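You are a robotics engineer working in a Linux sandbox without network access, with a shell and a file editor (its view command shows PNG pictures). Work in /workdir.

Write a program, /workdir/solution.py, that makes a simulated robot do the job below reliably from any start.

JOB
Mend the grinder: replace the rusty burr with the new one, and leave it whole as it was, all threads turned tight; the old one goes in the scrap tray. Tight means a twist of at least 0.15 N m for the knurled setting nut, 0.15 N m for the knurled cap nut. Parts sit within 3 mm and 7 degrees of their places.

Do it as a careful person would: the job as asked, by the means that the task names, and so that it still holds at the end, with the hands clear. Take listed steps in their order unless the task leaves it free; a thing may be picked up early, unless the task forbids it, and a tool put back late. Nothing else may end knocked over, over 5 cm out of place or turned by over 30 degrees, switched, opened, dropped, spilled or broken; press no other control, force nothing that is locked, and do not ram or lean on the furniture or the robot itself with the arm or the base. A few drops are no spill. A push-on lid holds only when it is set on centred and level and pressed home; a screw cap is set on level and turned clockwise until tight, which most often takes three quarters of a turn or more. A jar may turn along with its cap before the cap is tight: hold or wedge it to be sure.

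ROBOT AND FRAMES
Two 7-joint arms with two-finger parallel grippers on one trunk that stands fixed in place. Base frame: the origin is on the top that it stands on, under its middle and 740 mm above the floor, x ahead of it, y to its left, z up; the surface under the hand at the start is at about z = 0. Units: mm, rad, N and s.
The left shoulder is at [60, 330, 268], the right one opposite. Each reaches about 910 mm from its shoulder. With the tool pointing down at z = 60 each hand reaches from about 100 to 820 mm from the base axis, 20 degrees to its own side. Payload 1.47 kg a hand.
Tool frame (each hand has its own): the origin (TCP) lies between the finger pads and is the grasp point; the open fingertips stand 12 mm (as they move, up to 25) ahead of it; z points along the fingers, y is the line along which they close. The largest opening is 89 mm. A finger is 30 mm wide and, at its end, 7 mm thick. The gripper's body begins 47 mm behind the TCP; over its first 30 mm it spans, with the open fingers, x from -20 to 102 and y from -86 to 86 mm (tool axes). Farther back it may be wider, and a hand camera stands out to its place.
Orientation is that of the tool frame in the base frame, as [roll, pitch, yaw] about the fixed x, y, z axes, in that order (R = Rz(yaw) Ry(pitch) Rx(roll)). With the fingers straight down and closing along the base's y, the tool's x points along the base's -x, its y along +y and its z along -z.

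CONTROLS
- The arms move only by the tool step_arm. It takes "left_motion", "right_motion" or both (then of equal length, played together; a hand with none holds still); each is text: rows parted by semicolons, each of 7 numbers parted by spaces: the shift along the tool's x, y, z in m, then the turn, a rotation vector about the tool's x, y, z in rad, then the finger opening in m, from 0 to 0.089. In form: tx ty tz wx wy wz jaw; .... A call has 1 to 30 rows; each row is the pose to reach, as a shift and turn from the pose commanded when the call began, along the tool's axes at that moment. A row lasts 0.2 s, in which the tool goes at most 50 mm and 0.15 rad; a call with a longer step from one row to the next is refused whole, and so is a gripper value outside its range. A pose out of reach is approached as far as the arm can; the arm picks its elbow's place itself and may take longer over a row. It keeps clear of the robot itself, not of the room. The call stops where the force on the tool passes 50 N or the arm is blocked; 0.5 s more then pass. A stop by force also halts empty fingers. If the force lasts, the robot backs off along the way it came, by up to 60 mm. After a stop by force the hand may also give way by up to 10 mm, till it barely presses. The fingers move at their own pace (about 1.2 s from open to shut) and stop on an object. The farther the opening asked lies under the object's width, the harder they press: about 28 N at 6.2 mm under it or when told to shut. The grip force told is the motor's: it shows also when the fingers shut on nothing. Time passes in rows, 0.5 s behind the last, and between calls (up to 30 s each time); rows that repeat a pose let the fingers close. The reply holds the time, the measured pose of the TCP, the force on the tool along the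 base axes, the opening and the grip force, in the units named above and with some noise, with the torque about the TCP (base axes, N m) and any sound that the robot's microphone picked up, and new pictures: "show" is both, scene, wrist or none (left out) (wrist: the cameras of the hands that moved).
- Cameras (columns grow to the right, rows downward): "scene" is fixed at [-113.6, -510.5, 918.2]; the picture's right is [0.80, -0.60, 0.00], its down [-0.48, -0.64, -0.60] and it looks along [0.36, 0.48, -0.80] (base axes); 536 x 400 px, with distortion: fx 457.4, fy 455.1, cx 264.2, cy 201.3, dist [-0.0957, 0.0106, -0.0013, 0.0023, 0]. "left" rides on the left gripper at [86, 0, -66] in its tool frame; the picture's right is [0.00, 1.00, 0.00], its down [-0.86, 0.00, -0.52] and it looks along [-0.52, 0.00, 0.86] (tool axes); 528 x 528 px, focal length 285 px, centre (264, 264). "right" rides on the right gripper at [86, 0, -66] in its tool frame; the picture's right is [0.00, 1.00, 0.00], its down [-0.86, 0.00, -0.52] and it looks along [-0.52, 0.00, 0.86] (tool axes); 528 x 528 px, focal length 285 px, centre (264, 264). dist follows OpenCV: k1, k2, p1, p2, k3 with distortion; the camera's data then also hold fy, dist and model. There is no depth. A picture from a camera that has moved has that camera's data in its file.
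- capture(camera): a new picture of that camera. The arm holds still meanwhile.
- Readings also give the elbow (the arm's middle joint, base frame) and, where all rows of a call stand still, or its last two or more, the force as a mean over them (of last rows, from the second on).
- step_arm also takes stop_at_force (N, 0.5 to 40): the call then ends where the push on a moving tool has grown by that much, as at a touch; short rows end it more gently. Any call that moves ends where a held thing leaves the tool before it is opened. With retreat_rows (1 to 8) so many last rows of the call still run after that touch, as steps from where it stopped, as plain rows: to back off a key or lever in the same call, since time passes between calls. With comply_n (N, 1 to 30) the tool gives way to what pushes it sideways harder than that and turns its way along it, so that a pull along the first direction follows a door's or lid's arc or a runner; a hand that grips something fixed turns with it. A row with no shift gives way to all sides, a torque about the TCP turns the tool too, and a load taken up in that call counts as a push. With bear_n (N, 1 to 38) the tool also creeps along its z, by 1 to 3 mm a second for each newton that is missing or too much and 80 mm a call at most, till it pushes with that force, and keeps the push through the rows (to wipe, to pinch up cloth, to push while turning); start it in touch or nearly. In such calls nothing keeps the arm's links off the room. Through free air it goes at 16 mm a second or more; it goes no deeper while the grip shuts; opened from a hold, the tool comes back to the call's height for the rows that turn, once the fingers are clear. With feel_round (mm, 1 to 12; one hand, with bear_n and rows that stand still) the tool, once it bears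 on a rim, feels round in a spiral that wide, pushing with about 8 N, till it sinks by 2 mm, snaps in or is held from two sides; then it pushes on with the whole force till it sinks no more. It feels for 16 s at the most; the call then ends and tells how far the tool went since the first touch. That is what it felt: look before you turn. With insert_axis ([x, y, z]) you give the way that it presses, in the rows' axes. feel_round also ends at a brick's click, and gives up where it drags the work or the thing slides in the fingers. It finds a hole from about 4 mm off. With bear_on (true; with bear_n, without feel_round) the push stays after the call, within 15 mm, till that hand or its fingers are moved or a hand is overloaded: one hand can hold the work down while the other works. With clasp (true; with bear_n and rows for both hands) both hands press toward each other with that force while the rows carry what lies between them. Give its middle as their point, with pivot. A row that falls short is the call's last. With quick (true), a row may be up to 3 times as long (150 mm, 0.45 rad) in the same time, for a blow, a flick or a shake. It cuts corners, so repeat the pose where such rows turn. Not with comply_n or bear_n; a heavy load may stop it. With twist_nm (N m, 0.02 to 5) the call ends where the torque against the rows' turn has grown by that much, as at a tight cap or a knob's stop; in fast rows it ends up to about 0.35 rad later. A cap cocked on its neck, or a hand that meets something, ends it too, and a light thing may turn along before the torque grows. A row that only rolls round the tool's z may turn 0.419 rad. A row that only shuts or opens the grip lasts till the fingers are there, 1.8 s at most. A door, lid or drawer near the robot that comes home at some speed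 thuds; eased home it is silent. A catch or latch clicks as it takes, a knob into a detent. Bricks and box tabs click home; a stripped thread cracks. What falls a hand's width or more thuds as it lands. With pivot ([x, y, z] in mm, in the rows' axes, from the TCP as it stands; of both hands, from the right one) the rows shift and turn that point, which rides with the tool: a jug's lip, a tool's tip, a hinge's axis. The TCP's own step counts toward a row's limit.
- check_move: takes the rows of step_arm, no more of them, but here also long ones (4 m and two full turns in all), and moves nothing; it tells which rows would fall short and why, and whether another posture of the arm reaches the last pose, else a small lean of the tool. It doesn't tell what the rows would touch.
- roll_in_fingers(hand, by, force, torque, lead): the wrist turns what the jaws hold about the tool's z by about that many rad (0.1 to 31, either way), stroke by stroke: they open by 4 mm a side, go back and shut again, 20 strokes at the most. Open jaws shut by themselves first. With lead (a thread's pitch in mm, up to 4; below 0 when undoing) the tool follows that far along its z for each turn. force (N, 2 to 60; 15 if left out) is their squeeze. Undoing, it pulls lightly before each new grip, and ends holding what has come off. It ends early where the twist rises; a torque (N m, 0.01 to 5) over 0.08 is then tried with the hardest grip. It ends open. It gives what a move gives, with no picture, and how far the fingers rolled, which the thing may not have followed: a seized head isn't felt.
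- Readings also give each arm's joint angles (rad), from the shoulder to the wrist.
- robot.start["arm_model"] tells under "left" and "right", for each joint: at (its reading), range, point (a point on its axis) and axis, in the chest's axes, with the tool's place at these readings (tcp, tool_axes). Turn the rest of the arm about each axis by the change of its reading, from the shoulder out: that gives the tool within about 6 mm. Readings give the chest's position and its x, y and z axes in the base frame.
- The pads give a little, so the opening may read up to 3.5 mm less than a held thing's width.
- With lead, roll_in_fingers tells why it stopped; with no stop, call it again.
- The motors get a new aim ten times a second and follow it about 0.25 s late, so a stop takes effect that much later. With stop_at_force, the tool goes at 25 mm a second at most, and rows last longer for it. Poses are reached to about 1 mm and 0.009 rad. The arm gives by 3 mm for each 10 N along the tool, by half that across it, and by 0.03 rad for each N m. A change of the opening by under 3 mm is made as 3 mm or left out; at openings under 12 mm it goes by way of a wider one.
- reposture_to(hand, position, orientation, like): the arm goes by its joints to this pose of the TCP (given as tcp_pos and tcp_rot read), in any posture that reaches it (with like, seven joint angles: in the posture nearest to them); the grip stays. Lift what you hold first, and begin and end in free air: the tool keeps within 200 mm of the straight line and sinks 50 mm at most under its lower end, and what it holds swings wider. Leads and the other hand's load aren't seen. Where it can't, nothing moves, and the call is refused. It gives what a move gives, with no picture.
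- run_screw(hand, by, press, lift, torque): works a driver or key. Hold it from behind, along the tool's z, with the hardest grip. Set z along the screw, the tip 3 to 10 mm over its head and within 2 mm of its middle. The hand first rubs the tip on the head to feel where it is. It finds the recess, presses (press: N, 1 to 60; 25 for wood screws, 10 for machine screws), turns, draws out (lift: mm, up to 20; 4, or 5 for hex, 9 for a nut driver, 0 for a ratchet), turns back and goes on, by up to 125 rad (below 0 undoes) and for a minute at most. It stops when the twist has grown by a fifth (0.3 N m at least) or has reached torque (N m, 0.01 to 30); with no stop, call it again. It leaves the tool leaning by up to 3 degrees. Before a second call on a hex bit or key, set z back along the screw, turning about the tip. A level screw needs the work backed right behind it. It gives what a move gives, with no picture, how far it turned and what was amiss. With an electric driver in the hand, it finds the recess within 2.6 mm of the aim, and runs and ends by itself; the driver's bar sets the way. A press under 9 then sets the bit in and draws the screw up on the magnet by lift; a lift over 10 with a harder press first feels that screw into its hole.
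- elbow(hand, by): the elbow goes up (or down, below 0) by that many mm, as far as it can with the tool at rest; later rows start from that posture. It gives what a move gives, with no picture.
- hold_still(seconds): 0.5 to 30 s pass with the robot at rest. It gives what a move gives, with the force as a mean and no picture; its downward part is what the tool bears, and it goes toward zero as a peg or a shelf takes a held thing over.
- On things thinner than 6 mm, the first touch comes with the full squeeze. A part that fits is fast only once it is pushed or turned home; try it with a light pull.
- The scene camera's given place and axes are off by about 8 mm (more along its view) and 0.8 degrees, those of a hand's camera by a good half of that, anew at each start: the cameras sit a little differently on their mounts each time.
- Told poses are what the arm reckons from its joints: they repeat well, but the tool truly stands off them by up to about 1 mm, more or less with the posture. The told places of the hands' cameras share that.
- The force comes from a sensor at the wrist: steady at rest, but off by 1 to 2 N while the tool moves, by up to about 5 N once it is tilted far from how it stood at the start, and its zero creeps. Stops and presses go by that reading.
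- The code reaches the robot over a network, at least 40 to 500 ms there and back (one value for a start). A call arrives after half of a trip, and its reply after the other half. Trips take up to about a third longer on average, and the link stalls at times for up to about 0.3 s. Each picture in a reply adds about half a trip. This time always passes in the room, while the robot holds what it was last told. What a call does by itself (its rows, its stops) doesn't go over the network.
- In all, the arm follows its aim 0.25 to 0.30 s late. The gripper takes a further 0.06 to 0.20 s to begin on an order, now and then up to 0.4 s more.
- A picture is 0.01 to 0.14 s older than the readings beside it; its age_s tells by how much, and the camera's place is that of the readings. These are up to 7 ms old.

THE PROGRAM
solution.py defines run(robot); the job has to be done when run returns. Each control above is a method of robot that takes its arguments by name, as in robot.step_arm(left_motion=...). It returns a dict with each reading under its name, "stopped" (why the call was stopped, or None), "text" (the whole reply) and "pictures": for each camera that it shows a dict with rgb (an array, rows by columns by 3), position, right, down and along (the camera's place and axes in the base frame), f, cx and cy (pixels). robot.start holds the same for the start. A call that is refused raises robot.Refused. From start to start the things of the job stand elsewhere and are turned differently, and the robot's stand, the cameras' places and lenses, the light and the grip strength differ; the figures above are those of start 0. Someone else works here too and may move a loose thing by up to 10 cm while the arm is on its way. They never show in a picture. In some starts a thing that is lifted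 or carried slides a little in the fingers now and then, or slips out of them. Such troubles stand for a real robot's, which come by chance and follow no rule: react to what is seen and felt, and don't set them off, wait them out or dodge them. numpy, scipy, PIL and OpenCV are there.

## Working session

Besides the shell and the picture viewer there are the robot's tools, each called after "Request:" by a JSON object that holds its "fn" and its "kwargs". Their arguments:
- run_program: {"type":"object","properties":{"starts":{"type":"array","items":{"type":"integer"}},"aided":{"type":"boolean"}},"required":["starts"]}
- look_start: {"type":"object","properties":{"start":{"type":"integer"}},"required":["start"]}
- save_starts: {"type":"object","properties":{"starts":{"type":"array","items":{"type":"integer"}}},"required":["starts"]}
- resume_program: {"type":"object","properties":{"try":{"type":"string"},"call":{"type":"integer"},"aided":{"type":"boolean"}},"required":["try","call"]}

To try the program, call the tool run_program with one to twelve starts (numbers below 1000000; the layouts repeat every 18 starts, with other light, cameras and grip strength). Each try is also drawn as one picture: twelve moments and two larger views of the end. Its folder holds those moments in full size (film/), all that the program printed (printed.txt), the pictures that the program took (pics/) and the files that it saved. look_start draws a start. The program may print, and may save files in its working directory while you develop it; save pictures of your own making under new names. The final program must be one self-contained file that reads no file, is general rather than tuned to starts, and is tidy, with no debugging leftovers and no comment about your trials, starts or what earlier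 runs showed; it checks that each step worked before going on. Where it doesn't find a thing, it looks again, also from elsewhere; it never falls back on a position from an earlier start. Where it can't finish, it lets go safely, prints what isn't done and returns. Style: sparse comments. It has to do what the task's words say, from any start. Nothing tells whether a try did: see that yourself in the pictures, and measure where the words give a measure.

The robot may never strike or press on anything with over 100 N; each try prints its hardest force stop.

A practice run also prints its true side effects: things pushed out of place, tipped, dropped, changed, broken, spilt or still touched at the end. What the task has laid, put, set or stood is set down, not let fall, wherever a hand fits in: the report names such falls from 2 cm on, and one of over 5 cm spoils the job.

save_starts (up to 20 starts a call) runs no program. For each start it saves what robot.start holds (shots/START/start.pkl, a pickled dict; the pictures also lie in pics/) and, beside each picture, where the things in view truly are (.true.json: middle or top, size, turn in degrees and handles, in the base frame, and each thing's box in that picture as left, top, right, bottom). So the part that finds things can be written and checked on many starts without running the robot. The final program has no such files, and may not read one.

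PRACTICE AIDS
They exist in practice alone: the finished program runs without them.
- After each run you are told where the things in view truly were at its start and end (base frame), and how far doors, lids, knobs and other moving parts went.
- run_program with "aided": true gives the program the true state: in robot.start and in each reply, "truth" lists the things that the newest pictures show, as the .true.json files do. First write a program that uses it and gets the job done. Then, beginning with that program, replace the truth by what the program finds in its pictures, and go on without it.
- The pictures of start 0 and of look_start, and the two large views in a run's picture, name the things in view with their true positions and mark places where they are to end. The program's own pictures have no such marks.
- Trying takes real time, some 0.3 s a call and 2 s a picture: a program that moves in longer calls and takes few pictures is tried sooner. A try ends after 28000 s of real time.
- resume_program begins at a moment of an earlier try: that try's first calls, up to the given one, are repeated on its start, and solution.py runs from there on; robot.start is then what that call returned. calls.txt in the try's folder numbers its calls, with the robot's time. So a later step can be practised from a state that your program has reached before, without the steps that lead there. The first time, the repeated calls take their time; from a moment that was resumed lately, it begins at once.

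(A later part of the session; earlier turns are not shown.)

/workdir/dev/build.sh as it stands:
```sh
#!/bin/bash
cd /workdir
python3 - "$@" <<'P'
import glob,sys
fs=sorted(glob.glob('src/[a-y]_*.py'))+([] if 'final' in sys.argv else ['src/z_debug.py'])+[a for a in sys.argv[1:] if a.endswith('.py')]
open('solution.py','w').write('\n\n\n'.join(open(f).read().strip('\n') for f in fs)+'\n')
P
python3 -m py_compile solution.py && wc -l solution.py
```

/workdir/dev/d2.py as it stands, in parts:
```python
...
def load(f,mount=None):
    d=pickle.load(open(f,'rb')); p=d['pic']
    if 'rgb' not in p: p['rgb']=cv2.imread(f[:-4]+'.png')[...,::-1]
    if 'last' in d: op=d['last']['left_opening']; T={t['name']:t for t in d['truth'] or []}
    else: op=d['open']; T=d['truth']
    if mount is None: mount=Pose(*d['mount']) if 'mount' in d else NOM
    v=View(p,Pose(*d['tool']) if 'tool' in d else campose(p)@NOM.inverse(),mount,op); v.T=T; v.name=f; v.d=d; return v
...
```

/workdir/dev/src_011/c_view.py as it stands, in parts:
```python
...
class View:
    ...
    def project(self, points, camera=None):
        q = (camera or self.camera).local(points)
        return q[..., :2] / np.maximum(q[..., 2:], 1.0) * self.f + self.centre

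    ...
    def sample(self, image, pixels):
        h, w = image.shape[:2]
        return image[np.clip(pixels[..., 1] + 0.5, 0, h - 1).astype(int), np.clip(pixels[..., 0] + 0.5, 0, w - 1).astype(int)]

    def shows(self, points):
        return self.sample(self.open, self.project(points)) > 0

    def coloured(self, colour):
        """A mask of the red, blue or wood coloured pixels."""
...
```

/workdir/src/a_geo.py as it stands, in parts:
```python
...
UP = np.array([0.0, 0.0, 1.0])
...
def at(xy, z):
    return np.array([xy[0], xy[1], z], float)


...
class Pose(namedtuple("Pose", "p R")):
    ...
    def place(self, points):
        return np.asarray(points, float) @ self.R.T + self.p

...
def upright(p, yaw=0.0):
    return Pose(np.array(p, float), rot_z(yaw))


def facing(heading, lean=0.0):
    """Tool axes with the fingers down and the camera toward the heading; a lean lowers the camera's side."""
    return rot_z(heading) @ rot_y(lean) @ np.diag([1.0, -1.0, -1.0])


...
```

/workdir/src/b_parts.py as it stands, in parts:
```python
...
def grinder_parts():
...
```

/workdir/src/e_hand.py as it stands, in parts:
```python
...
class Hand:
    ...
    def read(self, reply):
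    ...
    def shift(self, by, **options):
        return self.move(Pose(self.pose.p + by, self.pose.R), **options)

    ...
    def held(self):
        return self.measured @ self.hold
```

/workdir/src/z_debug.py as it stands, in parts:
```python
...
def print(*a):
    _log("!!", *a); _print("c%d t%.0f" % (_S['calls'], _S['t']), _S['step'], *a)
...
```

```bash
    def check_grinder(self, view, but=None):
        """Bring the grinder's pose up to date, and make sure that it stands under the hand."""
        before, hand = self.grinder, self.hand
        solids = assembly([part for part in self.fitted if part is not but])
        hidden_by = BOX_WALLS + ([Placed(s, but.seated) for s in but.solids] if but in self.fitted else [])
        if hand.part:
            hidden_by += [Placed(s, before.inverse() @ view.tool @ hand.hold) for s in hand.part.solids]
        shifts = disc_of_shifts(8, 0.5)
        pose = Pose(before.p + shifts[view.scan(solids, before, shifts, hidden_by=hidden_by).argmax()], before.R)
        pose = refine([view], solids, pose, [3, 3, 0.01, 0, 0, 0.05], hidden_by=hidden_by)
        if view.score(solids, pose, hidden_by) > SEEN:
            self.grinder = pose
        else:
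            self.find_grinder(self.look_down(hand, before.p, 340), 25)
        if flat_distance(before.p, self.grinder.p) > 4:
            raise Setback("the grinder has moved")

    def others(self, part):
        """What can hide a part on the grinder, in the grinder's frame."""
        return assembly([other for other in self.fitted if other is not part]) + BOX_WALLS

    def on_grinder(self, view, part):
        """The height of a part on the shaft, or None if it is not there."""
        best, top = (SEEN, None), SHAFT_TOP - (50 if part is self.hopper else 0)
        for low in np.arange(part.seat - 1, top, 12):
            hidden_by = [Placed(solid, upright(-low * UP)) for solid in self.others(part)]
            rises = np.arange(0, 12, 0.5)
            scores = view.scan(part.shape.core, self.grinder @ upright(low * UP), np.outer(rises, UP), 0.5, 1.5, hidden_by)
            if scores.max() > best[0]:
                best = scores.max(), low + rises[scores.argmax()]
        return best[1]

    def note_yaw(self, view, part):
        """Measure how the hopper or the crank is turned on the grinder; a loose crank sags."""
        trials = [self.grinder @ Pose(part.seat * UP, rot_z(part.yaw + by) @ rot_y(sag))
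                  for by in np.arange(-0.5, 0.5, 0.03 / part.shape.period) * part.shape.period
                  for sag in (0.0, 0.13)[:1 + (part is self.crank)]]
        pose = max(trials, key=lambda trial: view.scan(part.shape.extras, trial, disc_of_shifts(1.5, 1), 1.0).max())
        pose = refine([view], part.solids, pose, [0.5, 0.5, 1, 0.02, 0.02, 0.05])
        if view.score(part.shape.extras, pose) < 0.25:
            raise Setback(f"the turn of the {part.name} could not be seen")
        part.yaw = wrap(pose.yaw - self.grinder.yaw)
        if part.home_yaw is None:
            part.home_yaw = part.yaw

    def level_at(self, view, part, p):
        """The height of what a part stands on, by the colour round its foot."""
        angles = np.linspace(0, 2 * PI, 24)
        ring = view.project(p + (part.radius + 6) * np.c_[np.cos(angles), np.sin(angles), 0 * angles])
        for colour, level in (("blue", MAT_TOP), ("red", TRAY_FLOOR)):
            if view.sample(view.coloured(colour), ring).mean() > 0.3:
                return level
        return 0.0

    def spot(self, view, part, radius):
        """Look for a standing part round its last place."""
        value, pose = search(view, part.shape, part.pose.p, radius)
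        level = self.level_at(view, part, pose.p) if pose.p[2] < 40 else pose.p[2]
        if abs(level - pose.p[2]) > 2:
            value, pose = search(view, part.shape, view.on_level(view.project(pose.p), level), 6)
        part.lost = value < SEEN + 0.1
        if not part.lost:
            yaw = part.pose.yaw + wrap(pose.yaw - part.pose.yaw, part.shape.period or 2 * PI)
            part.pose = upright(at(pose.p, level), yaw)
        return not part.lost

    def loose(self, but):
        return [part for part in self.parts + [self.new_burr]
                if part.pose is not None and not part.lost and part not in (but, *self.fitted)]

    def things(self, but):
        """Points on the grinder and on each loose part whose place is known."""
        return ([self.grinder.place(cloud(assembly(self.fitted) + BOX_WALLS))]
                + [part.pose.place(part.points) for part in self.loose(but)])

    def unexplained(self, view, part):
        """The places on the table where the view shows something that is not accounted for."""
        odd = view.open & ~(view.coloured("wood") | view.coloured("blue") | view.coloured("red"))
        for points in self.things(part):
            cv2.fillConvexPoly(odd, cv2.convexHull(np.round(view.project(points)).astype(np.int32)), 0)
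        odd = cv2.morphologyEx(odd, cv2.MORPH_OPEN, np.ones((3, 3), np.uint8))
        odd = cv2.dilate(odd, cv2.getStructuringElement(cv2.MORPH_ELLIPSE, (int(part.radius / 2) | 1,) * 2))
        places = view.on_level(np.argwhere(odd[::2, ::2])[:, ::-1] * 2, 8) - 8 * UP
        ground = cv2.morphologyEx(self.ground().astype(np.uint8), cv2.MORPH_CLOSE, np.ones((9, 9), np.uint8)) > 0
        return places[ground[self.table.cells(places)] & (np.linalg.norm(places - view.camera.p, axis=1) < 520)]

    def ground(self):
        """The cells of the table that hold nothing but known things."""
        known = self.table.disc(self.grinder.p, 95) | self.table.disc(self.tray.p, 95) | self.table.disc(self.mat.p, 85)
        return self.table.bare | known

    def locate(self, part):
        """Find a part that has been dropped or moved, however it lies."""
        middle = part.pose.p
        hand = self.use_hand(middle)
        hand.jaw = 89.0
        if flat_distance(middle, self.grinder.p) < 70 and self.fits_next(part):
            view = self.look_down(hand, self.grinder.p, 234)
            if self.on_grinder(view, part) is not None:
                self.fitted.append(part)
                part.lost = False
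                return
        rejected = []
        for p, z, twist in ([(middle, 234, twist) for twist in (0.0, 2.1, -2.1)]
                            + [(np.array([300, y, 0]), 340, twist) for y in (0, 250, -250) for twist in (1.5, -1.5)]):
            hand = self.use_hand(p)
            view = self.look_down(hand, p, z, twist)
            self.note_table(view)
            places = self.unexplained(view, part)
            for value, pose in guesses(view, part, places)[:3] if len(places) else []:
                place = middle_of(part, pose)
                if value > SEEN - 0.05 and all(flat_distance(place, other) > 15 for other in rejected):
                    if self.inspect(part, place):
                        return
                    rejected.append(place)
        raise Missing(f"the {part.name} was not found")

    def fits_next(self, part):
        return len(self.fitted) == (0 if part.shape is BURR else self.parts.index(part))

    def inspect(self, part, place):
        """Look at a place from close by and from two sides; tells if the part rests there."""
        hand, views = self.use_hand(place), []
        for twists in (np.arange(0.6, 2.5, 0.3), -np.arange(0.6, 2.5, 0.3)):
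            options = [Pose(at(place, place[2] + z), facing(hand.bearing(place) + twist))
                       for twist in twists for z in np.array([70, 110, 160]) + np.ptp(part.points[:, 2])]
            hand.travel(self.roomiest(hand, options, 89.0, extra=lambda pose: pose.p[2] / 2))
            views.append(hand.look())
        place = at(place, self.level_at(views[0], part, place))
        fits = [pose for view in views for _, pose in guesses(view, part, place + disc_of_shifts(12, 1.2))[:2]]
        value, pose = max((settle(views, part, pose, 3.0) for pose in fits), key=lambda fit: fit[0])
        if value > SEEN + 0.05:
            part.lost = False
            part.pose = pose if pose.tilt > 0.3 else upright(at(pose.p, place[2]), pose.yaw)
            if part is self.hopper and pose.tilt <= 0.3:
                self.spot(views[1], part, 6)
            return True
        return False

    def crowding(self, but):
        flat = [self.tray.place(cloud(TRAY)), self.mat.place(cloud(MAT))]
        return self.table.crowding(self.ground(), self.things(but) + flat)

    def roomiest(self, hand, options, opening, but=None, extra=lambda pose: 0.0):
        """Of some poses for the tool, the one within reach that has most room and strains the arm least."""
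        crowding, points = self.crowding(but), hand.points(opening)

        def cost(pose):
            twist = abs(wrap(pose.yaw - hand.bearing(pose.p)))
            strain = max(hand.strain(pose.place(WRIST)), hand.strain(at(pose.place(WRIST), 480)))
            return crowding(pose.place(points)) + strain + 10 * twist + 500 * (twist > 2.75) + extra(pose)

        for pose in sorted(options, key=cost)[:12]:
            if hand.can_reach(pose):
                return pose
        raise OutOfReach(f"the {hand.name} hand does not reach there")

    def parking(self, hand, tool, twists):
        """A pose on a bare place near the grinder, for a tool pose that puts the held part on the origin."""
        covered = ~self.table.bare | self.table.disc(self.tray.p, 75) | self.table.disc(self.mat.p, 65)
        for points in self.things(hand.part):
            covered[self.table.cells(points)] = True
        room = cv2.distanceTransform((~covered).astype(np.uint8), cv2.DIST_L2, 5) * self.table.CELL
        places = self.table.points[46:112:4, 60:260:4].reshape(-1, 3)
        footprint = (tool @ hand.hold).place(hand.part.points[::5])
        poses = [upright(p, hand.bearing(p) + twist) for p in places[room[self.table.cells(places)] > 30] for twist in twists]

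        def cost(pose):
            gap = room[self.table.cells((pose @ tool.inverse()).place(footprint))].min()
            return 0.5 * flat_distance(pose.p, self.grinder.p) + 4 * max(0, 40 - gap) + 1000 * (gap < 10)

        options = sorted((pose @ tool for pose in poses), key=lambda pose: cost(pose) + hand.strain(pose.place(WRIST)))
        return self.roomiest(hand, options[:400], hand.gripped + 20, hand.part, cost)


# ---------------------------------------------------------------- the job

class Repair(Bench):
    def __init__(self, robot):
        super().__init__(robot)
        self.plan = ([(self.take_off, part) for part in reversed(self.parts)]
                     + [(self.put_on, part) for part in [self.new_burr] + self.parts[1:]])

    def run(self):
        self.persist(self.survey)
        self.persist(self.note_crank)
        searches = 2
        while self.plan:
            try:
                self.persist(*self.plan[0])
                self.plan.pop(0)
            except Missing:
                if self.hopper not in self.fitted or not searches:
                    raise
                searches -= 1
                self.plan_search()

    def plan_search(self):
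        """A part that is nowhere to be seen may be in the hopper, so that has to come off."""
        (step, missing), above = self.plan[0], self.fitted[2:]
        dig = [(self.take_off, part) for part in [*reversed(above), missing]]
        if step == self.put_on:
            self.plan = dig + [(self.put_on, part) for part in above] + self.plan
        else:
            self.plan = dig + self.plan[len(dig):]

    def persist(self, step, *arguments):
        self.shunned = None
        for attempt in range(7):
            try:
                if attempt:
                    self.back_off()
                return step(*arguments)
            except Setback as setback:
                print(setback)
                if attempt == 6 or isinstance(setback, Missing):
                    raise
                if isinstance(setback, OutOfReach) and not self.hand.part:
                    self.shunned = self.hand

    def back_off(self):
        hand = self.hand
        if hand.part in self.fitted:
            hand.let_go()
        elif not hand.part and hand.jaw < 45:
            hand.set_jaw(min(89.0, max(hand.opening + 10, 45.0)))
        self.rise(hand)

    def leave(self):
        """Set down what is still held, and clear the hands."""
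        for last_resort in (False, False, True):
            try:
                self.back_off()
                if self.hand.part and not last_resort:
                    self.park(self.hand)
                return self.stand_by(self.hand)
            except Setback as setback:
                print(setback)

    def note_crank(self):
        hand = self.use_hand()
        view = self.look_down(hand, self.grinder.p, 270, 0.8)
        self.check_grinder(view, self.crank)
        self.note_yaw(view, self.crank)
        self.hopper.yaw = self.crank.yaw

    # ------------------------------------------------------------ handling

    def heading_at(self, hand, part, foot, yaw=0.0, then=None):
        """The best heading for gripping a standing part; `then` is its yaw on the grinder later."""
        bearing = hand.bearing(foot)
        headings = yaw + np.array([0, PI]) if part.shape.period else bearing + np.arange(-7, 8) * 0.3

        def later(pose):
            twist = 0 if then is None else abs(wrap(pose.yaw - yaw + then - hand.bearing(self.grinder.p)))
            return 10 * twist + 400 * (twist > 2.75)

        options = [hand.grip_pose(part, foot, heading) for heading in headings]
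        return self.roomiest(hand, options, part.width + 20, part, later).yaw

    def close_in(self, hand, goal, short=3.0):
        """Go straight down to a grip."""
        hand.move(Pose(at(goal.p, hand.pose.p[2]), goal.R), rest=3)
        hand.tare = hand.force
        if hand.move(goal, step=5, stop_at_force=4):
            if hand.measured.p[2] > goal.p[2] + short:
                raise Setback("the fingers met something on their way")
            hand.shift(UP)

    def grip(self, hand, part, pose, heading):
        self.close_in(hand, hand.grip_pose(part, pose.p, heading))
        hand.shut_on(part)
        hand.hold = hand.measured.inverse() @ pose
        hand.hold.p[1] = 0.0

    def check_hold(self, hand, view):
        """Measure how the part sits in the fingers; tells whether it sits as it was taken."""
        part, pivot, before = hand.part, np.array([0, 0, 18.0]), view.tool @ hand.hold
        shifts = disc_of_shifts(10, 0.5)[:, [0, 2, 1]] @ view.tool.R.T
        trials = []
        for tilt in np.arange(-5, 6) * 0.06:
            pose = view.tool @ Pose(pivot - rot_y(tilt) @ pivot, rot_y(tilt)) @ hand.hold
            scores = view.scan(part.solids, pose, shifts, spacing=1.5) - 0.006 * np.linalg.norm(shifts, axis=1)
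            trials.append((scores.max() - 0.3 * abs(tilt), Pose(pose.p + shifts[scores.argmax()], pose.R)))
        pose = max(trials, key=lambda trial: trial[0])[1]
        pose = refine([view], part.solids, pose, [1, 0.3, 1, 0.005, 0.03, 0.05 * bool(part.shape.period)], view.tool)
        if view.score(part.solids, pose) < 0.3:
            return False
        sunk = before.p[2] - pose.p[2]
        if abs(sunk) < 2.5:
            # The camera judges distance less well than the height at the grip was known.
            ray = pose.place(part.points.mean(axis=0)) - view.camera.p
            pose = Pose(pose.p + 0.8 * sunk * ray / ray[2], pose.R)
        hand.hold = view.tool.inverse() @ pose
        askew = math.acos(min(1.0, (facing(0, part.lean) @ hand.hold.R)[2, 2]))
        return abs(sunk) < 5 and askew < (0.06 if part.pitch else 0.2)

    def rise(self, hand):
        """Go straight up, giving way where the held part binds on the shaft."""
        for _ in range(5):
            if not hand.move(hand.high(hand.pose), step=5, stop_at_force=6):
                return
            hand.shift(0.15 * at(hand.force, 0) - 2 * UP)
        raise Setback("the hand could not rise freely")

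    def take(self, part, to=None):
        """Get a part into a hand, standing, from wherever it is."""
        places = [] if to is None else [to]
        for _ in range(8):
            if self.hand.part is part:
                return self.hand
            if part in self.fitted:
                self.lift_off(self.use_hand(*places), part)
            elif part.lost:
                self.locate(part)
            elif part.pose.tilt > 0.3:
                self.stand_up(self.use_hand(part.pose.p), part)
            else:
                self.pick_up(self.use_hand(part.pose.p, *places), part)
        raise Setback(f"the {part.name} could not be taken")

    def pick_up(self, hand, part):
        before, then = part.pose, self.grinder.yaw + part.home_yaw if part.shape.period else None
        heading = self.heading_at(hand, part, before.p, before.yaw, then)
        hand.jaw = part.width + 20
        hand.travel(hand.grip_pose(part, before.p + 45 * UP, heading))
        if self.spot(hand.look(), part, 14) and flat_distance(before.p, part.pose.p) < 6:
            if part.shape.period:
                heading += wrap(part.pose.yaw - heading, PI)
            self.grip(hand, part, part.pose, heading)
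            hand.shift(15 * UP, step=8)

    def stand_up(self, hand, part):
        """Take a fallen part from the side that is up, and tip it toward its foot as far as the wrist allows."""
        pose, waist = part.pose, part.pose.place(part.shape.waist)
        points, axis = pose.place(part.points), pose.R[:, 2]
        top = math.atan2(axis[1], axis[0])
        options = []
        for heading in top + (np.arange(12) * PI / 6 if pose.tilt > 2.95 else np.array([0, PI])):
            for lean in (0.26, 0.0, -0.35):
                R = facing(heading, lean)
                lowest = max(points[:, 2].min(), 0) + 1.5 + 15 * abs(math.sin(lean))
                beyond = min(10, (waist[2] - lowest) / math.cos(lean))
                grip = Pose(waist + (beyond - fingertip(min(part.shape.girth - 15, 70))) * R[:, 2], R)
                if grip.local(points)[:, 2].min() > -42:
                    options.append(grip)
                    break
        goal = self.roomiest(hand, options, part.shape.girth, part,
                             lambda grip: 100 * (pose.tilt < 2.95 and abs(wrap(grip.yaw - top)) > 1))
        hand.jaw = part.shape.girth
        hand.travel(Pose(goal.p + (points[:, 2].max() + 15 - waist[2]) * UP, goal.R))
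        part.lost = True
        self.close_in(hand, goal, 7.0)
        hand.shut_on(part, anyhow=True)
        hand.hold = hand.measured.inverse() @ pose
        hand.shift(15 * UP, step=8)
        R = max((facing(0, lean) for lean in np.arange(-0.96, 0.27, 0.02)), key=lambda R: (R @ hand.hold.R)[2, 2])
        tool = Pose(-middle_of(part, Pose(np.zeros(3), R) @ hand.hold), R)
        try:
            self.set_down(hand, self.parking(hand, tool, (-1.8, -1.5, -1.2, 1.2, 1.5, 1.8)), 20.0)
        except Setback:
            if hand.part:
                self.set_down(hand, goal, 20.0)
            raise
        finally:
            part.lost = True
        self.inspect(part, at(middle_of(part, part.pose), 0))

    def set_down(self, hand, goal, slack=12.0):
        """Lower the held part till it touches, near this pose of the tool, and let go."""
        part = hand.part
        hand.travel(Pose(goal.p + 42 * UP, goal.R))
        touched = hand.shift(-32 * UP, step=5, stop_at_force=3) or hand.shift(-18 * UP, step=2, stop_at_force=3)
        if not touched or hand.measured.p[2] > goal.p[2] + slack:
            self.table.bare &= ~self.table.disc(hand.held.p, 30)
            raise Setback(f"the {part.name} did not meet the surface where it should")
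        hand.let_go()
        hand.shift(-15 * hand.pose.R[:, 2] + 30 * UP)

    def stand_on(self, hand, foot, heading):
        """Stand the held part on a point, and see that it stays there."""
        part = hand.part
        hand.travel(hand.pose_for(foot + 42 * UP, heading, 0.15))
        self.check_hold(hand, hand.look())
        self.set_down(hand, hand.pose_for(foot, heading, 0.15))
        part.pose = upright(at(part.pose.p, foot[2]), part.pose.yaw)
        if not self.spot(hand.look(), part, 10):
            raise Setback(f"the {part.name} does not stand where it was put")

    def park(self, hand):
        goal = self.parking(hand, hand.pose_for(np.zeros(3), 0.0), np.arange(-2.0, 2.1, 0.5))
        self.stand_on(hand, at((goal @ hand.hold).p, 0), goal.yaw)

    # ------------------------------------------------------------ taking apart

    def take_off(self, part):
        if part is self.old_burr:
            self.scrap(self.take(part, self.tray.p))
        else:
            self.park(self.take(part))

    def hover(self, hand, part, heading):
        """Look at the grinder from above it, ready to go down on a part; gives the view."""
        hand.travel(hand.grip_pose(part, at(self.grinder.p, CLEAR_HEIGHT + 3 - part.tip), heading))
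        view = hand.look()
        self.check_grinder(view, part)
        return view

    def lift_off(self, hand, part):
        hand.jaw = part.width + 20
        foot = self.grinder.place(part.seat * UP)
        then = self.grinder.yaw + (part.home_yaw or part.yaw) if part.shape.period else None
        heading = self.heading_at(hand, part, foot, self.grinder.yaw + part.yaw, then)
        view = self.hover(hand, part, heading)
        height = self.on_grinder(view, part) or part.seat
        if height < part.seat + 2.5 and not part.pitch:
            height = part.seat
        if part.shape.period:
            self.note_yaw(view, part)
            heading += wrap(self.grinder.yaw + part.yaw - heading, PI)
        if part.pitch:
            hand.spin(-hand.STROKE - hand.roll)
            heading = hand.pose.yaw
        hand.jaw = part.width + 12
        try:
            self.grip(hand, part, self.grinder @ upright(height * UP, part.yaw), heading)
        except Setback:
            if self.on_grinder(view, part) is None:
                self.fitted.remove(part)
                part.pose, part.lost = self.grinder, True
            raise
        if part.pitch:
            self.unscrew(hand, part)
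        self.fitted.remove(part)
        part.lost = False
        self.rise(hand)

    def unscrew(self, hand, part):
        for _ in range(12):
            angle = hand.STROKE - hand.roll
            level = hand.pose.p[2] + part.pitch * angle / (2 * PI)
            hand.spin(angle, level + 1 - hand.pose.p[2], rest=3)
            if not self.threaded(hand):
                return
            hand.regrip(at(self.grinder.p, level), -hand.STROKE)
        raise Setback(f"the {part.name} did not come free")

    def threaded(self, hand):
        """Pull lightly to feel whether the nut is held by its thread."""
        for _ in range(2):
            if hand.force[2] - hand.tare[2] < -2.0:
                return True
            hand.shift(1.2 * UP, rest=3)
        return hand.force[2] - hand.tare[2] < -2.0

    def scrap(self, hand):
        part = hand.part
        for twist, z in ((0.0, 260), (1.3, 300), (-1.3, 300), (0.0, 380)):
            heading = hand.bearing(self.tray.p) + twist
            hand.travel(hand.high(Pose(upright(self.tray.p, heading).place([60, 0, z]), facing(heading, part.lean / 2))))
            tray = find_patch(hand.look(), "red", 26, (110, 130))
            if tray:
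                break
        else:
            raise Setback("the scrap tray was not found")
        self.tray, foot = tray, tray.place(TRAY_FLOOR * UP)
        self.stand_on(hand, foot, self.heading_at(hand, part, foot))
        if part.pose.p[2] != TRAY_FLOOR or flat_distance(part.pose.p, tray.p) > 35:
            raise Setback("the rusty burr is not in the tray")

    # ------------------------------------------------------------ putting together

    def put_on(self, part):
        if part.pose is None:
            self.find_spare(part)
        hand = self.take(part)
        self.slip_on(hand, part)
        if part.pitch:
            self.screw_on(hand, part)
        else:
            self.fitted.append(part)
        hand.let_go()
        hand.move(hand.high(hand.pose), step=20)
        self.verify(hand, part)

    def find_spare(self, part):
        hand = self.use_hand(self.mat.p)
        hand.jaw = 89.0
        part.pose = upright(at(self.mat.p, MAT_TOP))
        self.spot(self.look_down(hand, self.mat.p, 150), part, 60)

    def verify(self, hand, part):
        """See that a part sits at its height and is turned as it was."""
        view = hand.look()
        self.check_grinder(view, part)
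        height = self.on_grinder(view, part)
        if height is None:
            view = self.hover(hand, part, hand.bearing(self.grinder.p))
            height = self.on_grinder(view, part)
        if height is None or abs(height - part.seat) > 3:
            raise Setback(f"the {part.name} does not sit in its place")
        if part.shape.period:
            self.note_yaw(view, part)
            if abs(wrap(part.yaw - part.home_yaw, part.shape.period)) > 0.07:
                raise Setback(f"the {part.name} is not turned as it was")

    def slip_on(self, hand, part):
        """Lower the held part over the shaft till it rests on its seat or on the start of its thread."""
        if part.shape.period:
            part.yaw = part.home_yaw
            heading = hand.heading_for(self.grinder.yaw + part.yaw)
        else:
            heading = self.heading_at(hand, part, self.grinder.place(part.seat * UP))
        hand.travel(hand.pose_for(at(self.grinder.p, CLEAR_HEIGHT), heading, 0.03))
        view = hand.look()
        if not self.check_hold(hand, view):
            self.park(hand)
            raise Setback(f"the {part.name} did not sit well in the fingers")
        self.check_grinder(view)
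        if part.shape.period:
            heading = hand.heading_for(self.grinder.yaw + part.yaw)
        if part.pitch:
            hand.spin(hand.STROKE - hand.roll)
            heading = hand.pose.yaw
        rest, entry = part.seat + part.thread, SHAFT_TOP - (50 if part is self.hopper else 0)
        level, offset = entry + 4, np.zeros(3)
        for attempt in range(12):
            hand.move(hand.pose_for(at(self.grinder.p + offset, level), heading, 0.03), rest=3)
            before, over = hand.force, level < entry
            hand.shift((rest - 6 - level) * UP, step=3, stop_at_force=7 if over else 4)
            if hand.held.p[2] < min(rest + 4, entry - 1.7):
                return
            level = hand.held.p[2] + 3
            push = at(hand.force - (hand.tare if over else before), 0)
            hand.shift(3 * UP)
            if level < entry:
                offset = at(hand.held.p - self.grinder.p, 0) + 0.12 * push + rot_z(2.4 * attempt) @ [0.4, 0, 0]
            elif np.linalg.norm(push) > 0.7 and np.linalg.norm(offset) < 2.5:
                offset = offset + push / np.linalg.norm(push)
            else:
                offset = rot_z(2.4 * attempt) @ [1.5 + 0.12 * attempt, 0, 0]
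        raise Setback(f"the {part.name} did not go over the shaft")

    def screw_on(self, hand, part):
        about, start = at(hand.hold.p, 0), hand.pose.p[2]
        for stroke in range(12):
            angle = hand.STROKE + hand.roll
            firm = hand.spin(-angle, -part.pitch * angle / (2 * PI), 0.25, about, twist_nm=0.12)
            level = hand.pose.p[2]
            if not stroke:
                if not firm and not self.threaded(hand):
                    raise Setback(f"the thread of the {part.name} did not catch")
                self.fitted.append(part)
            while firm and hand.roll > -hand.STROKE - 0.1:
                hand.spin(-0.06, rest=2)
                if hand.torque[2] > TIGHT:
                    if start - level < part.thread - 2.5:
                        raise Setback(f"the {part.name} binds before it is down")
                    return
            hand.regrip(at(self.grinder.p, level), hand.STROKE)
            about = np.zeros(3)
        raise Setback(f"the {part.name} did not tighten")


def run(robot):
    repair = Repair(robot)
    try:
        repair.run()
    except Setback:
        print("Not done:", ", ".join(f"{step.__name__.replace('_', ' ')} the {part.name}" for step, part in repair.plan))
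    repair.leave()
E
python3 - <<'P'
def sub(f,a,b,n=1):
    s=open(f).read(); assert a in s,(f,a); open(f,'w').write(s.replace(a,b,n))
f='/workdir/src/d_find.py'
sub(f,'''    def crowding(self, known):
        """A measure of how much points run into, or come near, these clouds of points and whatever is not bare."""
        depth = cv2.distanceTransform((~self.bare).astype''','''    def crowding(self, ground, known):
        """A measure of how much points run into, or come near, the known things and whatever is not ground."""
        depth = cv2.distanceTransform((~ground).astype''')
f='/workdir/src/z_debug.py'
s=open(f).read()
a=s.index('for _n in "take_off'); b=s.index('_init = Repair.__init__')
s=s[:a]+'''for _n in "take_off put_on pick_up stand_on lift_off unscrew slip_on screw_on scrap back_off stand_up locate inspect verify plan_search leave".split(): _trace(Repair, _n)
_trace(None, 'search', lambda r, v, sh, ar, rad, *a: "r%d %.2f %s" % (rad, r[0], _P(r[1])))
_trace(None, 'guesses', lambda r, v, p, pl, *a: "n%d " % len(pl) + " | ".join("%.2f %s t%.0f" % (x[0], middle_of(p, x[1])[:2].round(), math.degrees(x[1].tilt)) for x in r[:3]) + " " + _T(p.name))
_trace(Repair, 'inspect', lambda r, s, p, pl: "%s %s %s mid %s %s" % (p.name, r, _P(p.pose), middle_of(p, p.pose), _T(p.name)))
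_trace(Repair, 'calibrate', lambda r, s, h: "%s mount %s %s grinder %s %s" % (h.name, h.mount.p - h.told_mount.p, np.degrees(turn_between(h.told_mount.R, h.mount.R)), _P(s.grinder), _T('hand grinder')))
_trace(Repair, 'check_grinder', lambda r, s, v, *a: "%s %s" % (_P(s.grinder), _T('hand grinder')))
_trace(Repair, 'on_grinder', lambda r, s, v, p: "%s %s %s" % (p.name, r, _T(p.name)))
_trace(Repair, 'note_yaw', lambda r, s, v, p: "%s %.1f %s" % (p.name, math.degrees(wrap(p.yaw + s.grinder.yaw)), _T(p.name)))
_trace(Repair, 'spot', lambda r, s, v, p, *a: "%s %s %s %s" % (p.name, r, _P(p.pose), _T(p.name)))
_trace(Repair, 'check_hold', lambda r, s, h, v: "%s %s hold %s %.2f world %s %s" % (h.part.name, r, h.hold.p, v.score(h.part.solids, v.tool @ h.hold), _P(v.tool @ h.hold), _T(h.part.name)))
_trace(Repair, 'parking', lambda r, s, h, *a: "%s %s tw %.1f crowd %.0f" % (h.part.name, r.p, wrap(r.yaw - h.bearing(r.p)), s.crowding(h.part)(r.place(h.points(40)))))
_trace(Repair, 'heading_at', lambda r, s, h, p, f, *a: "%s %s tw %.1f crowd %.0f" % (h.name, p.name, wrap(r - h.bearing(f)), s.crowding(p)(h.grip_pose(p, f, r).place(h.points(p.width + 20)))))
'''+s[b:]
s=s.replace("""'fitted': [(q.name, q.yaw) for q in _S['job'].fitted]}""","""'fitted': [(q.name, q.yaw) for q in _S['job'].fitted],
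              'loose': [(q.name, tuple(q.pose)) for q in _S['job'].loose(None)], 'bare': np.packbits(_S['job'].table.bare), 'tray': _S['job'].tray and tuple(_S['job'].tray), 'mat': _S['job'].mat and tuple(_S['job'].mat)}""")
open(f,'w').write(s)
P
dev/build.sh; python3 -m pyflakes solution.py 2>&1 | head
```

```text
1496 solution.py
python3.13: No module named pyflakes
```

```bash
cd /workdir && python3 - <<'P'
def sub(f,a,b,n=1):
    s=open(f).read(); assert a in s,(f,a); open(f,'w').write(s.replace(a,b,n))
f='src/f_job.py'
sub(f,"hand.shift(-15 * hand.pose.R[:, 2] + 30 * UP)","hand.shift(-48 * hand.pose.R[:, 2])")
sub(f,"place([60, 0, z]), facing(heading, part.lean / 2))","place([50, 0, z]), facing(heading, part.lean))")
sub(f,'''            before, over = hand.force, level < entry
            hand.shift((rest - 6 - level) * UP, step=3, stop_at_force=7 if over else 4)
''','''            if level > entry:
                hand.tare = hand.force
            hand.shift((rest - 6 - level) * UP, step=3, stop_at_force=4 if level > entry else 7)
''')
sub(f,'''            level = hand.held.p[2] + 3
            push = at(hand.force - (hand.tare if over else before), 0)
''','''            level, push = hand.held.p[2] + 3, at(hand.force - hand.tare, 0)
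''')
P
python3 - <<'P'
exec(open('/workdir/dev/d2.py').read())
b=grinder_parts()[0]
for f in sorted(glob.glob('runs/0[01][19]_start*/0*.pkl')):
    try: v=load(f)
    except Exception as e: continue
    for n in ('rusty burr','new burr'):
        t=v.T.get(n)
        if not t or t['foot_top_z'][0]>10 or t['tilt']>3: continue
        P=upright(at(t['centre'],t['foot_top_z'][0]))
        if np.linalg.norm(P.p-v.camera.p)>230 or not v.shows(P.p+15*UP): continue
        px=v.project(P.place(b.points*[0.7,0.7,1]))
        r,g,bl=np.log(np.median(v.sample(v.rgb,px),axis=0)+4)
        m=(v.coloured('wood')&v.open)>0; w=np.log(np.median(v.rgb[m],axis=0)+4)
        print(f[5:-4],n[:3],"%.2f %.2f | rel %.2f"%(r-g,r-bl,r-bl-(w[0]-w[2])),end='; ')
P
dev/build.sh
```

```text
009_start0/033_l rus 0.92 2.66 | rel 2.21; 009_start13/031_l rus 0.78 2.06 | rel 1.64; 009_start5/031_l rus 0.81 2.44 | rel 1.97; 009_start5/033_l new -0.02 -0.22 | rel -0.69; 011_start0/031_l rus 0.87 2.62 | rel 2.17; 011_start0/036_r new -0.09 -0.30 | rel -0.67; 011_start13/031_l rus 0.89 2.57 | rel 2.18; 011_start13/033_l new -0.10 -0.35 | rel -0.76; 011_start17/030_l rus 0.89 2.62 | rel 2.17; 011_start17/034_r new -0.11 -0.37 | rel -0.81; 011_start17/035_r new -0.16 -0.43 | rel -0.88; 011_start5/031_l rus 0.84 2.56 | rel 2.09; 011_start5/033_l new -0.03 -0.20 | rel -0.67; 1496 solution.py
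```

Request:
{"fn": "run_program", "kwargs": {"starts": [0,8,11,17,14,10], "aided": true}}

```text
start 0: the program ran to its end; ended at 472 s after 215 calls; force stops 0; side effects: none; picture: runs/012_start0/film.png
truly, at the start (base frame, mm): hand grinder middle [170.0, -125.0, 91.0], turned -117.0 degrees; new burr middle [265.0, -378.0, 23.0], turned -90.0 degrees; spacer sleeve middle [170.0, -125.0, 122.0], turned -117.0 degrees; brass hopper middle [170.0, -125.0, 114.0], turned -117.0 degrees; grinder crank middle [153.0, -159.0, 175.0], turned -117.0 degrees; knurled setting nut middle [170.0, -125.0, 152.0], turned -117.0 degrees; knurled cap nut middle [170.0, -125.0, 180.0], turned -117.0 degrees; rusty burr middle [170.0, -125.0, 97.0], turned -117.0 degrees; mill scrap top [263.0, 219.0, 4.0], turned -103.0 degrees; leaflet middle [542.0, -87.0, 133.0], turned -92.0 degrees; spares mat middle [265.0, -378.0, 3.0], turned -90.0 degrees; checked napkin middle [498.0, -454.0, 22.0], its own corners [[586.0, -397.0, 1.0], [525.0, -505.0, 1.0], [519.0, -530.0, 1.0], [391.0, -335.0, 1.0]], 26% lying open
truly, at the end (base frame, mm): hand grinder middle [170.0, -125.0, 91.0], turned -117.0 degrees; new burr middle [265.0, -378.0, 23.0], turned -90.0 degrees; spacer sleeve middle [310.0, -101.0, 8.0], turned -54.0 degrees; brass hopper middle [190.0, 40.0, 34.0], turned -37.0 degrees; grinder crank middle [319.0, -202.0, 18.0], turned -37.0 degrees; knurled setting nut middle [270.0, -40.0, 6.0], turned -92.0 degrees; knurled cap nut middle [250.0, -243.0, 10.0], turned 174.0 degrees; rusty burr middle [330.0, 20.0, 17.0], turned -97.0 degrees; mill scrap top [263.0, 219.0, 4.0], turned -103.0 degrees; spares mat middle [265.0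, -378.0, 3.0], turned -90.0 degrees; checked napkin middle [498.0, -454.0, 22.0], its own corners [[586.0, -397.0, 1.0], [525.0, -505.0, 1.0], [519.0, -530.0, 1.0], [391.0, -335.0, 1.0]], 26% lying open; scrap tray middle [263.0, 219.0, 15.0], turned -103.0 degrees; yellow t-shirt middle [513.0, 291.0, 32.0], its own corners (two of the hem, then the upper outer ends) [[434.0, 287.0, 1.0], [506.0, 295.0, 1.0], [562.0, 193.0, 1.0], [458.0, 368.0, 1.0]], the middle of its top edge [597.0, 269.0, 5.0], 21% lying open
truly, parts that move: hand grinder drawer slides from 0 (shut) to 60 (open) mm: 0 at the start, 0 to 0 on the way, 0 at the end
c191 t439 take_off rusty burr the right arm fell short: out of reach
c193 t441 take_off rusty burr the right arm fell short: out of reach
c195 t443 take_off rusty burr the right arm fell short: out of reach
c197 t446 take_off rusty burr the right arm fell short: out of reach
c199 t448 take_off rusty burr the right arm fell short: out of reach
c201 t450 take_off rusty burr the right arm fell short: out of reach
c203 t452 take_off rusty burr the right arm fell short: out of reach
c203 t452 take_off rusty burr Not done: take off the rusty burr, put on the new burr, put on the spacer sleeve, put on the hopper, put on the setting nut, put on the crank, put on the cap nut
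end t472 calls 215

start 8: the program ran to its end; ended at 1021 s after 533 calls; force stops 0; side effects: none; picture: runs/012_start8/film.png
truly, at the start (base frame, mm): hand grinder middle [194.0, -77.0, 91.0], turned -84.0 degrees; new burr middle [215.0, -428.0, 23.0], turned -90.0 degrees; spacer sleeve middle [194.0, -77.0, 122.0], turned -84.0 degrees; brass hopper middle [194.0, -77.0, 114.0], turned -84.0 degrees; grinder crank middle [198.0, -115.0, 175.0], turned -84.0 degrees; knurled setting nut middle [194.0, -77.0, 152.0], turned -84.0 degrees; knurled cap nut middle [194.0, -77.0, 180.0], turned -84.0 degrees; rusty burr middle [194.0, -77.0, 97.0], turned -84.0 degrees; mill scrap top [207.0, 147.0, 4.0], turned -98.0 degrees; leaflet middle [495.0, -148.0, 133.0], turned -92.0 degrees; hand grinder drawer middle [177.0, -79.0, 28.0], slid to 0.0 (shut 0.0, open 60.0); scrap tray middle [207.0, 147.0, 15.0], turned -98.0 degrees; yellow t-shirt middle [463.0, 241.0, 32.0], its own corners (two of the hem, then the upper outer ends) [[384.0, 237.0, 1.0], [456.0, 245.0, 1.0], [512.0, 143.0, 1.0], [408.0, 318.0, 1.0]], the middle of its top edge [547.0, 219.0, 5.0], 21% lying open; leaflet middle [509.0, 102.0, 753.0], turned -90.0 degrees; spares mat middle [215.0, -428.0, 3.0], turned -90.0 degrees; checked napkin middle [448.0, -504.0, 22.0], its own corners [[536.0, -447.0, 1.0], [475.0, -555.0, 1.0], [469.0, -580.0, 1.0], [341.0, -385.0, 1.0]], 26% lying open
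truly, at the end (base frame, mm): hand grinder middle [194.0, -77.0, 91.0], turned -84.0 degrees; new burr middle [195.0, -77.0, 97.0], turned 72.0 degrees; spacer sleeve middle [194.0, -78.0, 122.0], turned -95.0 degrees; brass hopper middle [195.0, -78.0, 114.0], turned -84.0 degrees; grinder crank middle [192.0, -114.0, 175.0], turned -95.0 degrees; knurled setting nut middle [194.0, -77.0, 152.0], turned -36.0 degrees; knurled cap nut middle [194.0, -77.0, 180.0], turned -68.0 degrees; rusty burr middle [214.0, 137.0, 21.0], turned 159.0 degrees; mill scrap top [207.0, 147.0, 4.0], turned -98.0 degrees; spares mat middle [215.0, -428.0, 3.0], turned -90.0 degrees; checked napkin middle [448.0, -504.0, 22.0], its own corners [[536.0, -447.0, 1.0], [475.0, -555.0, 1.0], [469.0, -580.0, 1.0], [341.0, -385.0, 1.0]], 26% lying open; yellow t-shirt middle [463.0, 241.0, 32.0], its own corners (two of the hem, then the upper outer ends) [[384.0, 237.0, 1.0], [456.0, 245.0, 1.0], [512.0, 143.0, 1.0], [408.0, 318.0, 1.0]], the middle of its top edge [547.0, 219.0, 5.0], 21% lying open
truly, parts that move: hand grinder drawer slides from 0 (shut) to 60 (open) mm: 0 at the start, 0 to 0 on the way, 0 at the end
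c202 t438 take_off rusty burr the right arm fell short: out of reach
end t1021 calls 533

start 11: the program ran to its end; ended at 1023 s after 546 calls; force stops 0; side effects: none; picture: runs/012_start11/film.png
truly, at the start (base frame, mm): hand grinder middle [159.0, 29.0, 91.0], turned -59.0 degrees; new burr middle [265.0, -228.0, 23.0], turned -90.0 degrees; brass hopper middle [159.0, 29.0, 114.0], turned -59.0 degrees; grinder crank middle [178.0, -3.0, 175.0], turned -59.0 degrees; knurled setting nut middle [159.0, 29.0, 152.0], turned -59.0 degrees; knurled cap nut middle [159.0, 29.0, 180.0], turned -59.0 degrees; rusty burr middle [159.0, 29.0, 97.0], turned -59.0 degrees; mill scrap top [236.0, 322.0, 4.0], turned -73.0 degrees; leaflet middle [524.0, 38.0, 133.0], turned -88.0 degrees; hand grinder drawer middle [144.0, 20.0, 28.0], slid to 0.0 (shut 0.0, open 60.0); scrap tray middle [236.0, 322.0, 15.0], turned -73.0 degrees; yellow t-shirt middle [513.0, 441.0, 32.0], its own corners (two of the hem, then the upper outer ends) [[434.0, 437.0, 1.0], [506.0, 445.0, 1.0], [562.0, 343.0, 1.0], [458.0, 518.0, 1.0]], the middle of its top edge [597.0, 419.0, 5.0], 21% lying open; spares mat middle [265.0, -228.0, 3.0], turned -90.0 degrees
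truly, at the end (base frame, mm): hand grinder middle [161.0, 28.0, 91.0], turned -63.0 degrees; new burr middle [161.0, 27.0, 97.0], turned 79.0 degrees; spacer sleeve middle [161.0, 28.0, 122.0], turned -52.0 degrees; brass hopper middle [162.0, 27.0, 114.0], turned -63.0 degrees; grinder crank middle [170.0, -8.0, 175.0], turned -77.0 degrees; knurled setting nut middle [161.0, 28.0, 152.0], turned 127.0 degrees; knurled cap nut middle [161.0, 28.0, 180.0], turned 75.0 degrees; rusty burr middle [243.0, 322.0, 21.0], turned 19.0 degrees; mill scrap top [236.0, 322.0, 4.0], turned -73.0 degrees; scrap tray middle [236.0, 322.0, 15.0], turned -73.0 degrees; yellow t-shirt middle [513.0, 441.0, 32.0], its own corners (two of the hem, then the upper outer ends) [[434.0, 437.0, 1.0], [506.0, 445.0, 1.0], [562.0, 343.0, 1.0], [458.0, 518.0, 1.0]], the middle of its top edge [597.0, 419.0, 5.0], 21% lying open; checked napkin middle [498.0, -304.0, 22.0], its own corners [[587.0, -246.0, 1.0], [525.0, -355.0, 1.0], [519.0, -380.0, 1.0], [391.0, -185.0, 1.0]], 26% lying open; spares mat middle [265.0, -228.0, 3.0], turned -90.0 degrees
truly, parts that move: hand grinder drawer slides from 0 (shut) to 60 (open) mm: 0 at the start, 0 to 0 on the way, 0 at the end
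end t1023 calls 546

start 17: the program ran to its end; ended at 864 s after 421 calls; force stops 0; side effects: none; picture: runs/012_start17/film.png
truly, at the start (base frame, mm): hand grinder middle [256.0, -217.0, 91.0], turned -17.0 degrees; new burr middle [215.0, -428.0, 23.0], turned -90.0 degrees; spacer sleeve middle [256.0, -217.0, 122.0], turned -17.0 degrees; brass hopper middle [256.0, -217.0, 114.0], turned -17.0 degrees; grinder crank middle [291.0, -228.0, 175.0], turned -17.0 degrees; knurled setting nut middle [256.0, -217.0, 152.0], turned -17.0 degrees; knurled cap nut middle [256.0, -217.0, 180.0], turned -17.0 degrees; rusty burr middle [256.0, -217.0, 97.0], turned -17.0 degrees; mill scrap top [199.0, 133.0, 4.0], turned -106.0 degrees; leaflet middle [490.0, -109.0, 133.0], turned -95.0 degrees; hand grinder drawer middle [251.0, -233.0, 28.0], slid to 0.0 (shut 0.0, open 60.0); spares mat middle [215.0, -428.0, 3.0], turned -90.0 degrees
truly, at the end (base frame, mm): hand grinder middle [255.0, -217.0, 91.0], turned -17.0 degrees; new burr middle [256.0, -218.0, 97.0], turned 75.0 degrees; spacer sleeve middle [256.0, -218.0, 122.0], turned -57.0 degrees; brass hopper middle [255.0, -218.0, 114.0], turned -17.0 degrees; grinder crank middle [289.0, -231.0, 175.0], turned -23.0 degrees; knurled setting nut middle [255.0, -217.0, 152.0], turned -83.0 degrees; knurled cap nut middle [255.0, -217.0, 180.0], turned 3.0 degrees; spares mat middle [215.0, -428.0, 3.0], turned -90.0 degrees; checked napkin middle [448.0, -504.0, 22.0], its own corners [[536.0, -447.0, 1.0], [475.0, -555.0, 1.0], [469.0, -580.0, 1.0], [341.0, -385.0, 1.0]], 26% lying open; hand grinder drawer middle [251.0, -234.0, 28.0], slid to 0.0 (shut 0.0, open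 60.0); yellow t-shirt middle [463.0, 241.0, 32.0], its own corners (two of the hem, then the upper outer ends) [[384.0, 237.0, 1.0], [456.0, 245.0, 1.0], [512.0, 143.0, 1.0], [408.0, 318.0, 1.0]], the middle of its top edge [547.0, 219.0, 5.0], 21% lying open
truly, parts that move: hand grinder drawer slides from 0 (shut) to 60 (open) mm: 0 at the start, 0 to 0 on the way, 0 at the end
c94 t195 take_off setting nut the left arm fell short: out of reach
c329 t667 put_on crank the fingers met something on their way
c338 t682 put_on crank the fingers met something on their way
end t864 calls 421

start 14: the program ran to its end; ended at 392 s after 229 calls; force stops 0; side effects: mill cap is still touched; picture: runs/012_start14/film.png
truly, at the start (base frame, mm): hand grinder middle [243.0, -184.0, 91.0], turned -117.0 degrees; new burr middle [315.0, -428.0, 23.0], turned -90.0 degrees; spacer sleeve middle [243.0, -184.0, 122.0], turned -117.0 degrees; brass hopper middle [243.0, -184.0, 114.0], turned -117.0 degrees; grinder crank middle [226.0, -218.0, 175.0], turned -117.0 degrees; knurled setting nut middle [243.0, -184.0, 152.0], turned -117.0 degrees; knurled cap nut middle [243.0, -184.0, 180.0], turned -117.0 degrees; rusty burr middle [243.0, -184.0, 97.0], turned -117.0 degrees; mill scrap top [309.0, 141.0, 4.0], turned -86.0 degrees; leaflet middle [571.0, -115.0, 133.0], turned -96.0 degrees; hand grinder drawer middle [228.0, -177.0, 28.0], slid to -0.0 (shut 0.0, open 60.0); scrap tray middle [309.0, 141.0, 15.0], turned -86.0 degrees; checked napkin middle [548.0, -504.0, 22.0], its own corners [[637.0, -446.0, 1.0], [575.0, -555.0, 1.0], [569.0, -580.0, 1.0], [441.0, -385.0, 1.0]], 26% lying open; spares mat middle [315.0, -428.0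, 3.0], turned -90.0 degrees; yellow t-shirt middle [563.0, 241.0, 32.0], its own corners (two of the hem, then the upper outer ends) [[484.0, 237.0, 1.0], [556.0, 245.0, 1.0], [612.0, 143.0, 1.0], [508.0, 318.0, 1.0]], the middle of its top edge [647.0, 219.0, 5.0], 21% lying open
truly, at the end (base frame, mm): hand grinder middle [243.0, -184.0, 91.0], turned -117.0 degrees; new burr middle [315.0, -428.0, 23.0], turned -90.0 degrees; spacer sleeve middle [243.0, -184.0, 122.0], turned -117.0 degrees; brass hopper middle [243.0, -184.0, 114.0], turned -117.0 degrees; grinder crank middle [227.0, -219.0, 173.0], turned -115.0 degrees; knurled setting nut middle [243.0, -184.0, 153.0], turned -117.0 degrees; knurled cap nut middle [147.0, 308.0, 300.0], turned 125.0 degrees; rusty burr middle [243.0, -184.0, 97.0], turned -117.0 degrees; mill scrap top [309.0, 141.0, 4.0], turned -86.0 degrees; spares mat middle [315.0, -428.0, 3.0], turned -90.0 degrees; scrap tray middle [309.0, 141.0, 15.0], turned -86.0 degrees; checked napkin middle [548.0, -504.0, 22.0], its own corners [[637.0, -446.0, 1.0], [575.0, -555.0, 1.0], [569.0, -580.0, 1.0], [441.0, -385.0, 1.0]], 26% lying open
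truly, parts that move: hand grinder drawer slides from 0 (shut) to 60 (open) mm: -0 at the start, -0 to -0 on the way, 0 at the end
c57 t136 take_off cap nut the left arm fell short: out of reach
c85 t193 take_off cap nut the left arm fell short: out of reach
c113 t250 take_off cap nut the left arm fell short: out of reach
c135 t294 take_off cap nut the left arm fell short: out of reach
c173 t352 take_off cap nut the left hand does not reach there
c186 t359 take_off cap nut the left hand does not reach there
c199 t365 take_off cap nut the left hand does not reach there
c199 t365 take_off cap nut Not done: take off the cap nut, take off the crank, take off the setting nut, take off the hopper, take off the spacer sleeve, take off the rusty burr, put on the new burr, put on the spacer sleeve, put on the hopper, put on the setting nut, put on the crank, put on the cap nut
c212 t370 take_off cap nut the left hand does not reach there
c225 t376 take_off cap nut the left hand does not reach there
c229 t392 take_off cap nut the left arm fell short: out of reach
end t392 calls 229

start 10: the program ran to its end; ended at 202 s after 182 calls; force stops 0; side effects: mill cap is still touched; picture: runs/012_start10/film.png
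truly, at the start (base frame, mm): hand grinder middle [356.0, 129.0, 91.0], turned -93.0 degrees; new burr middle [315.0, -228.0, 23.0], turned -90.0 degrees; spacer sleeve middle [356.0, 129.0, 122.0], turned -93.0 degrees; brass hopper middle [356.0, 129.0, 114.0], turned -93.0 degrees; grinder crank middle [354.0, 92.0, 175.0], turned -93.0 degrees; knurled setting nut middle [356.0, 129.0, 152.0], turned -93.0 degrees; knurled cap nut middle [356.0, 129.0, 180.0], turned -93.0 degrees; rusty burr middle [356.0, 129.0, 97.0], turned -93.0 degrees; mill scrap top [315.0, 352.0, 4.0], turned -90.0 degrees; leaflet middle [580.0, 52.0, 133.0], turned -86.0 degrees; hand grinder drawer middle [339.0, 130.0, 28.0], slid to 0.0 (shut 0.0, open 60.0); scrap tray middle [315.0, 352.0, 15.0], turned -90.0 degrees
truly, at the end (base frame, mm): hand grinder middle [356.0, 129.0, 91.0], turned -93.0 degrees; new burr middle [315.0, -228.0, 23.0], turned -90.0 degrees; spacer sleeve middle [356.0, 129.0, 122.0], turned -93.0 degrees; brass hopper middle [356.0, 129.0, 114.0], turned -93.0 degrees; grinder crank middle [355.0, 91.0, 173.0], turned -92.0 degrees; knurled setting nut middle [356.0, 129.0, 153.0], turned -93.0 degrees; knurled cap nut middle [279.0, 500.0, 332.0], turned 38.0 degrees; rusty burr middle [356.0, 129.0, 97.0], turned -93.0 degrees; mill scrap top [315.0, 352.0, 4.0], turned -90.0 degrees; scrap tray middle [315.0, 352.0, 15.0], turned -90.0 degrees; yellow t-shirt middle [563.0, 441.0, 32.0], its own corners (two of the hem, then the upper outer ends) [[484.0, 437.0, 1.0], [556.0, 445.0, 1.0], [612.0, 343.0, 1.0], [508.0, 518.0, 1.0]], the middle of its top edge [647.0, 419.0, 5.0], 21% lying open; spares mat middle [315.0, -228.0, 3.0], turned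 -90.0 degrees
truly, parts that move: hand grinder drawer slides from 0 (shut) to 60 (open) mm: 0 at the start, 0 to 0 on the way, 0 at the end
c74 t163 take_off cap nut the left hand does not reach there
c87 t167 take_off cap nut the left hand does not reach there
c100 t170 take_off cap nut the left hand does not reach there
c113 t174 take_off cap nut the left hand does not reach there
c126 t178 take_off cap nut the left hand does not reach there
c139 t181 take_off cap nut the left hand does not reach there
c152 t185 take_off cap nut the left hand does not reach there
c152 t185 take_off cap nut Not done: take off the cap nut, take off the crank, take off the setting nut, take off the hopper, take off the spacer sleeve, take off the rusty burr, put on the new burr, put on the spacer sleeve, put on the hopper, put on the setting nut, put on the crank, put on the cap nut
c165 t189 take_off cap nut the left hand does not reach there
c178 t192 take_off cap nut the left hand does not reach there
end t202 calls 182
```

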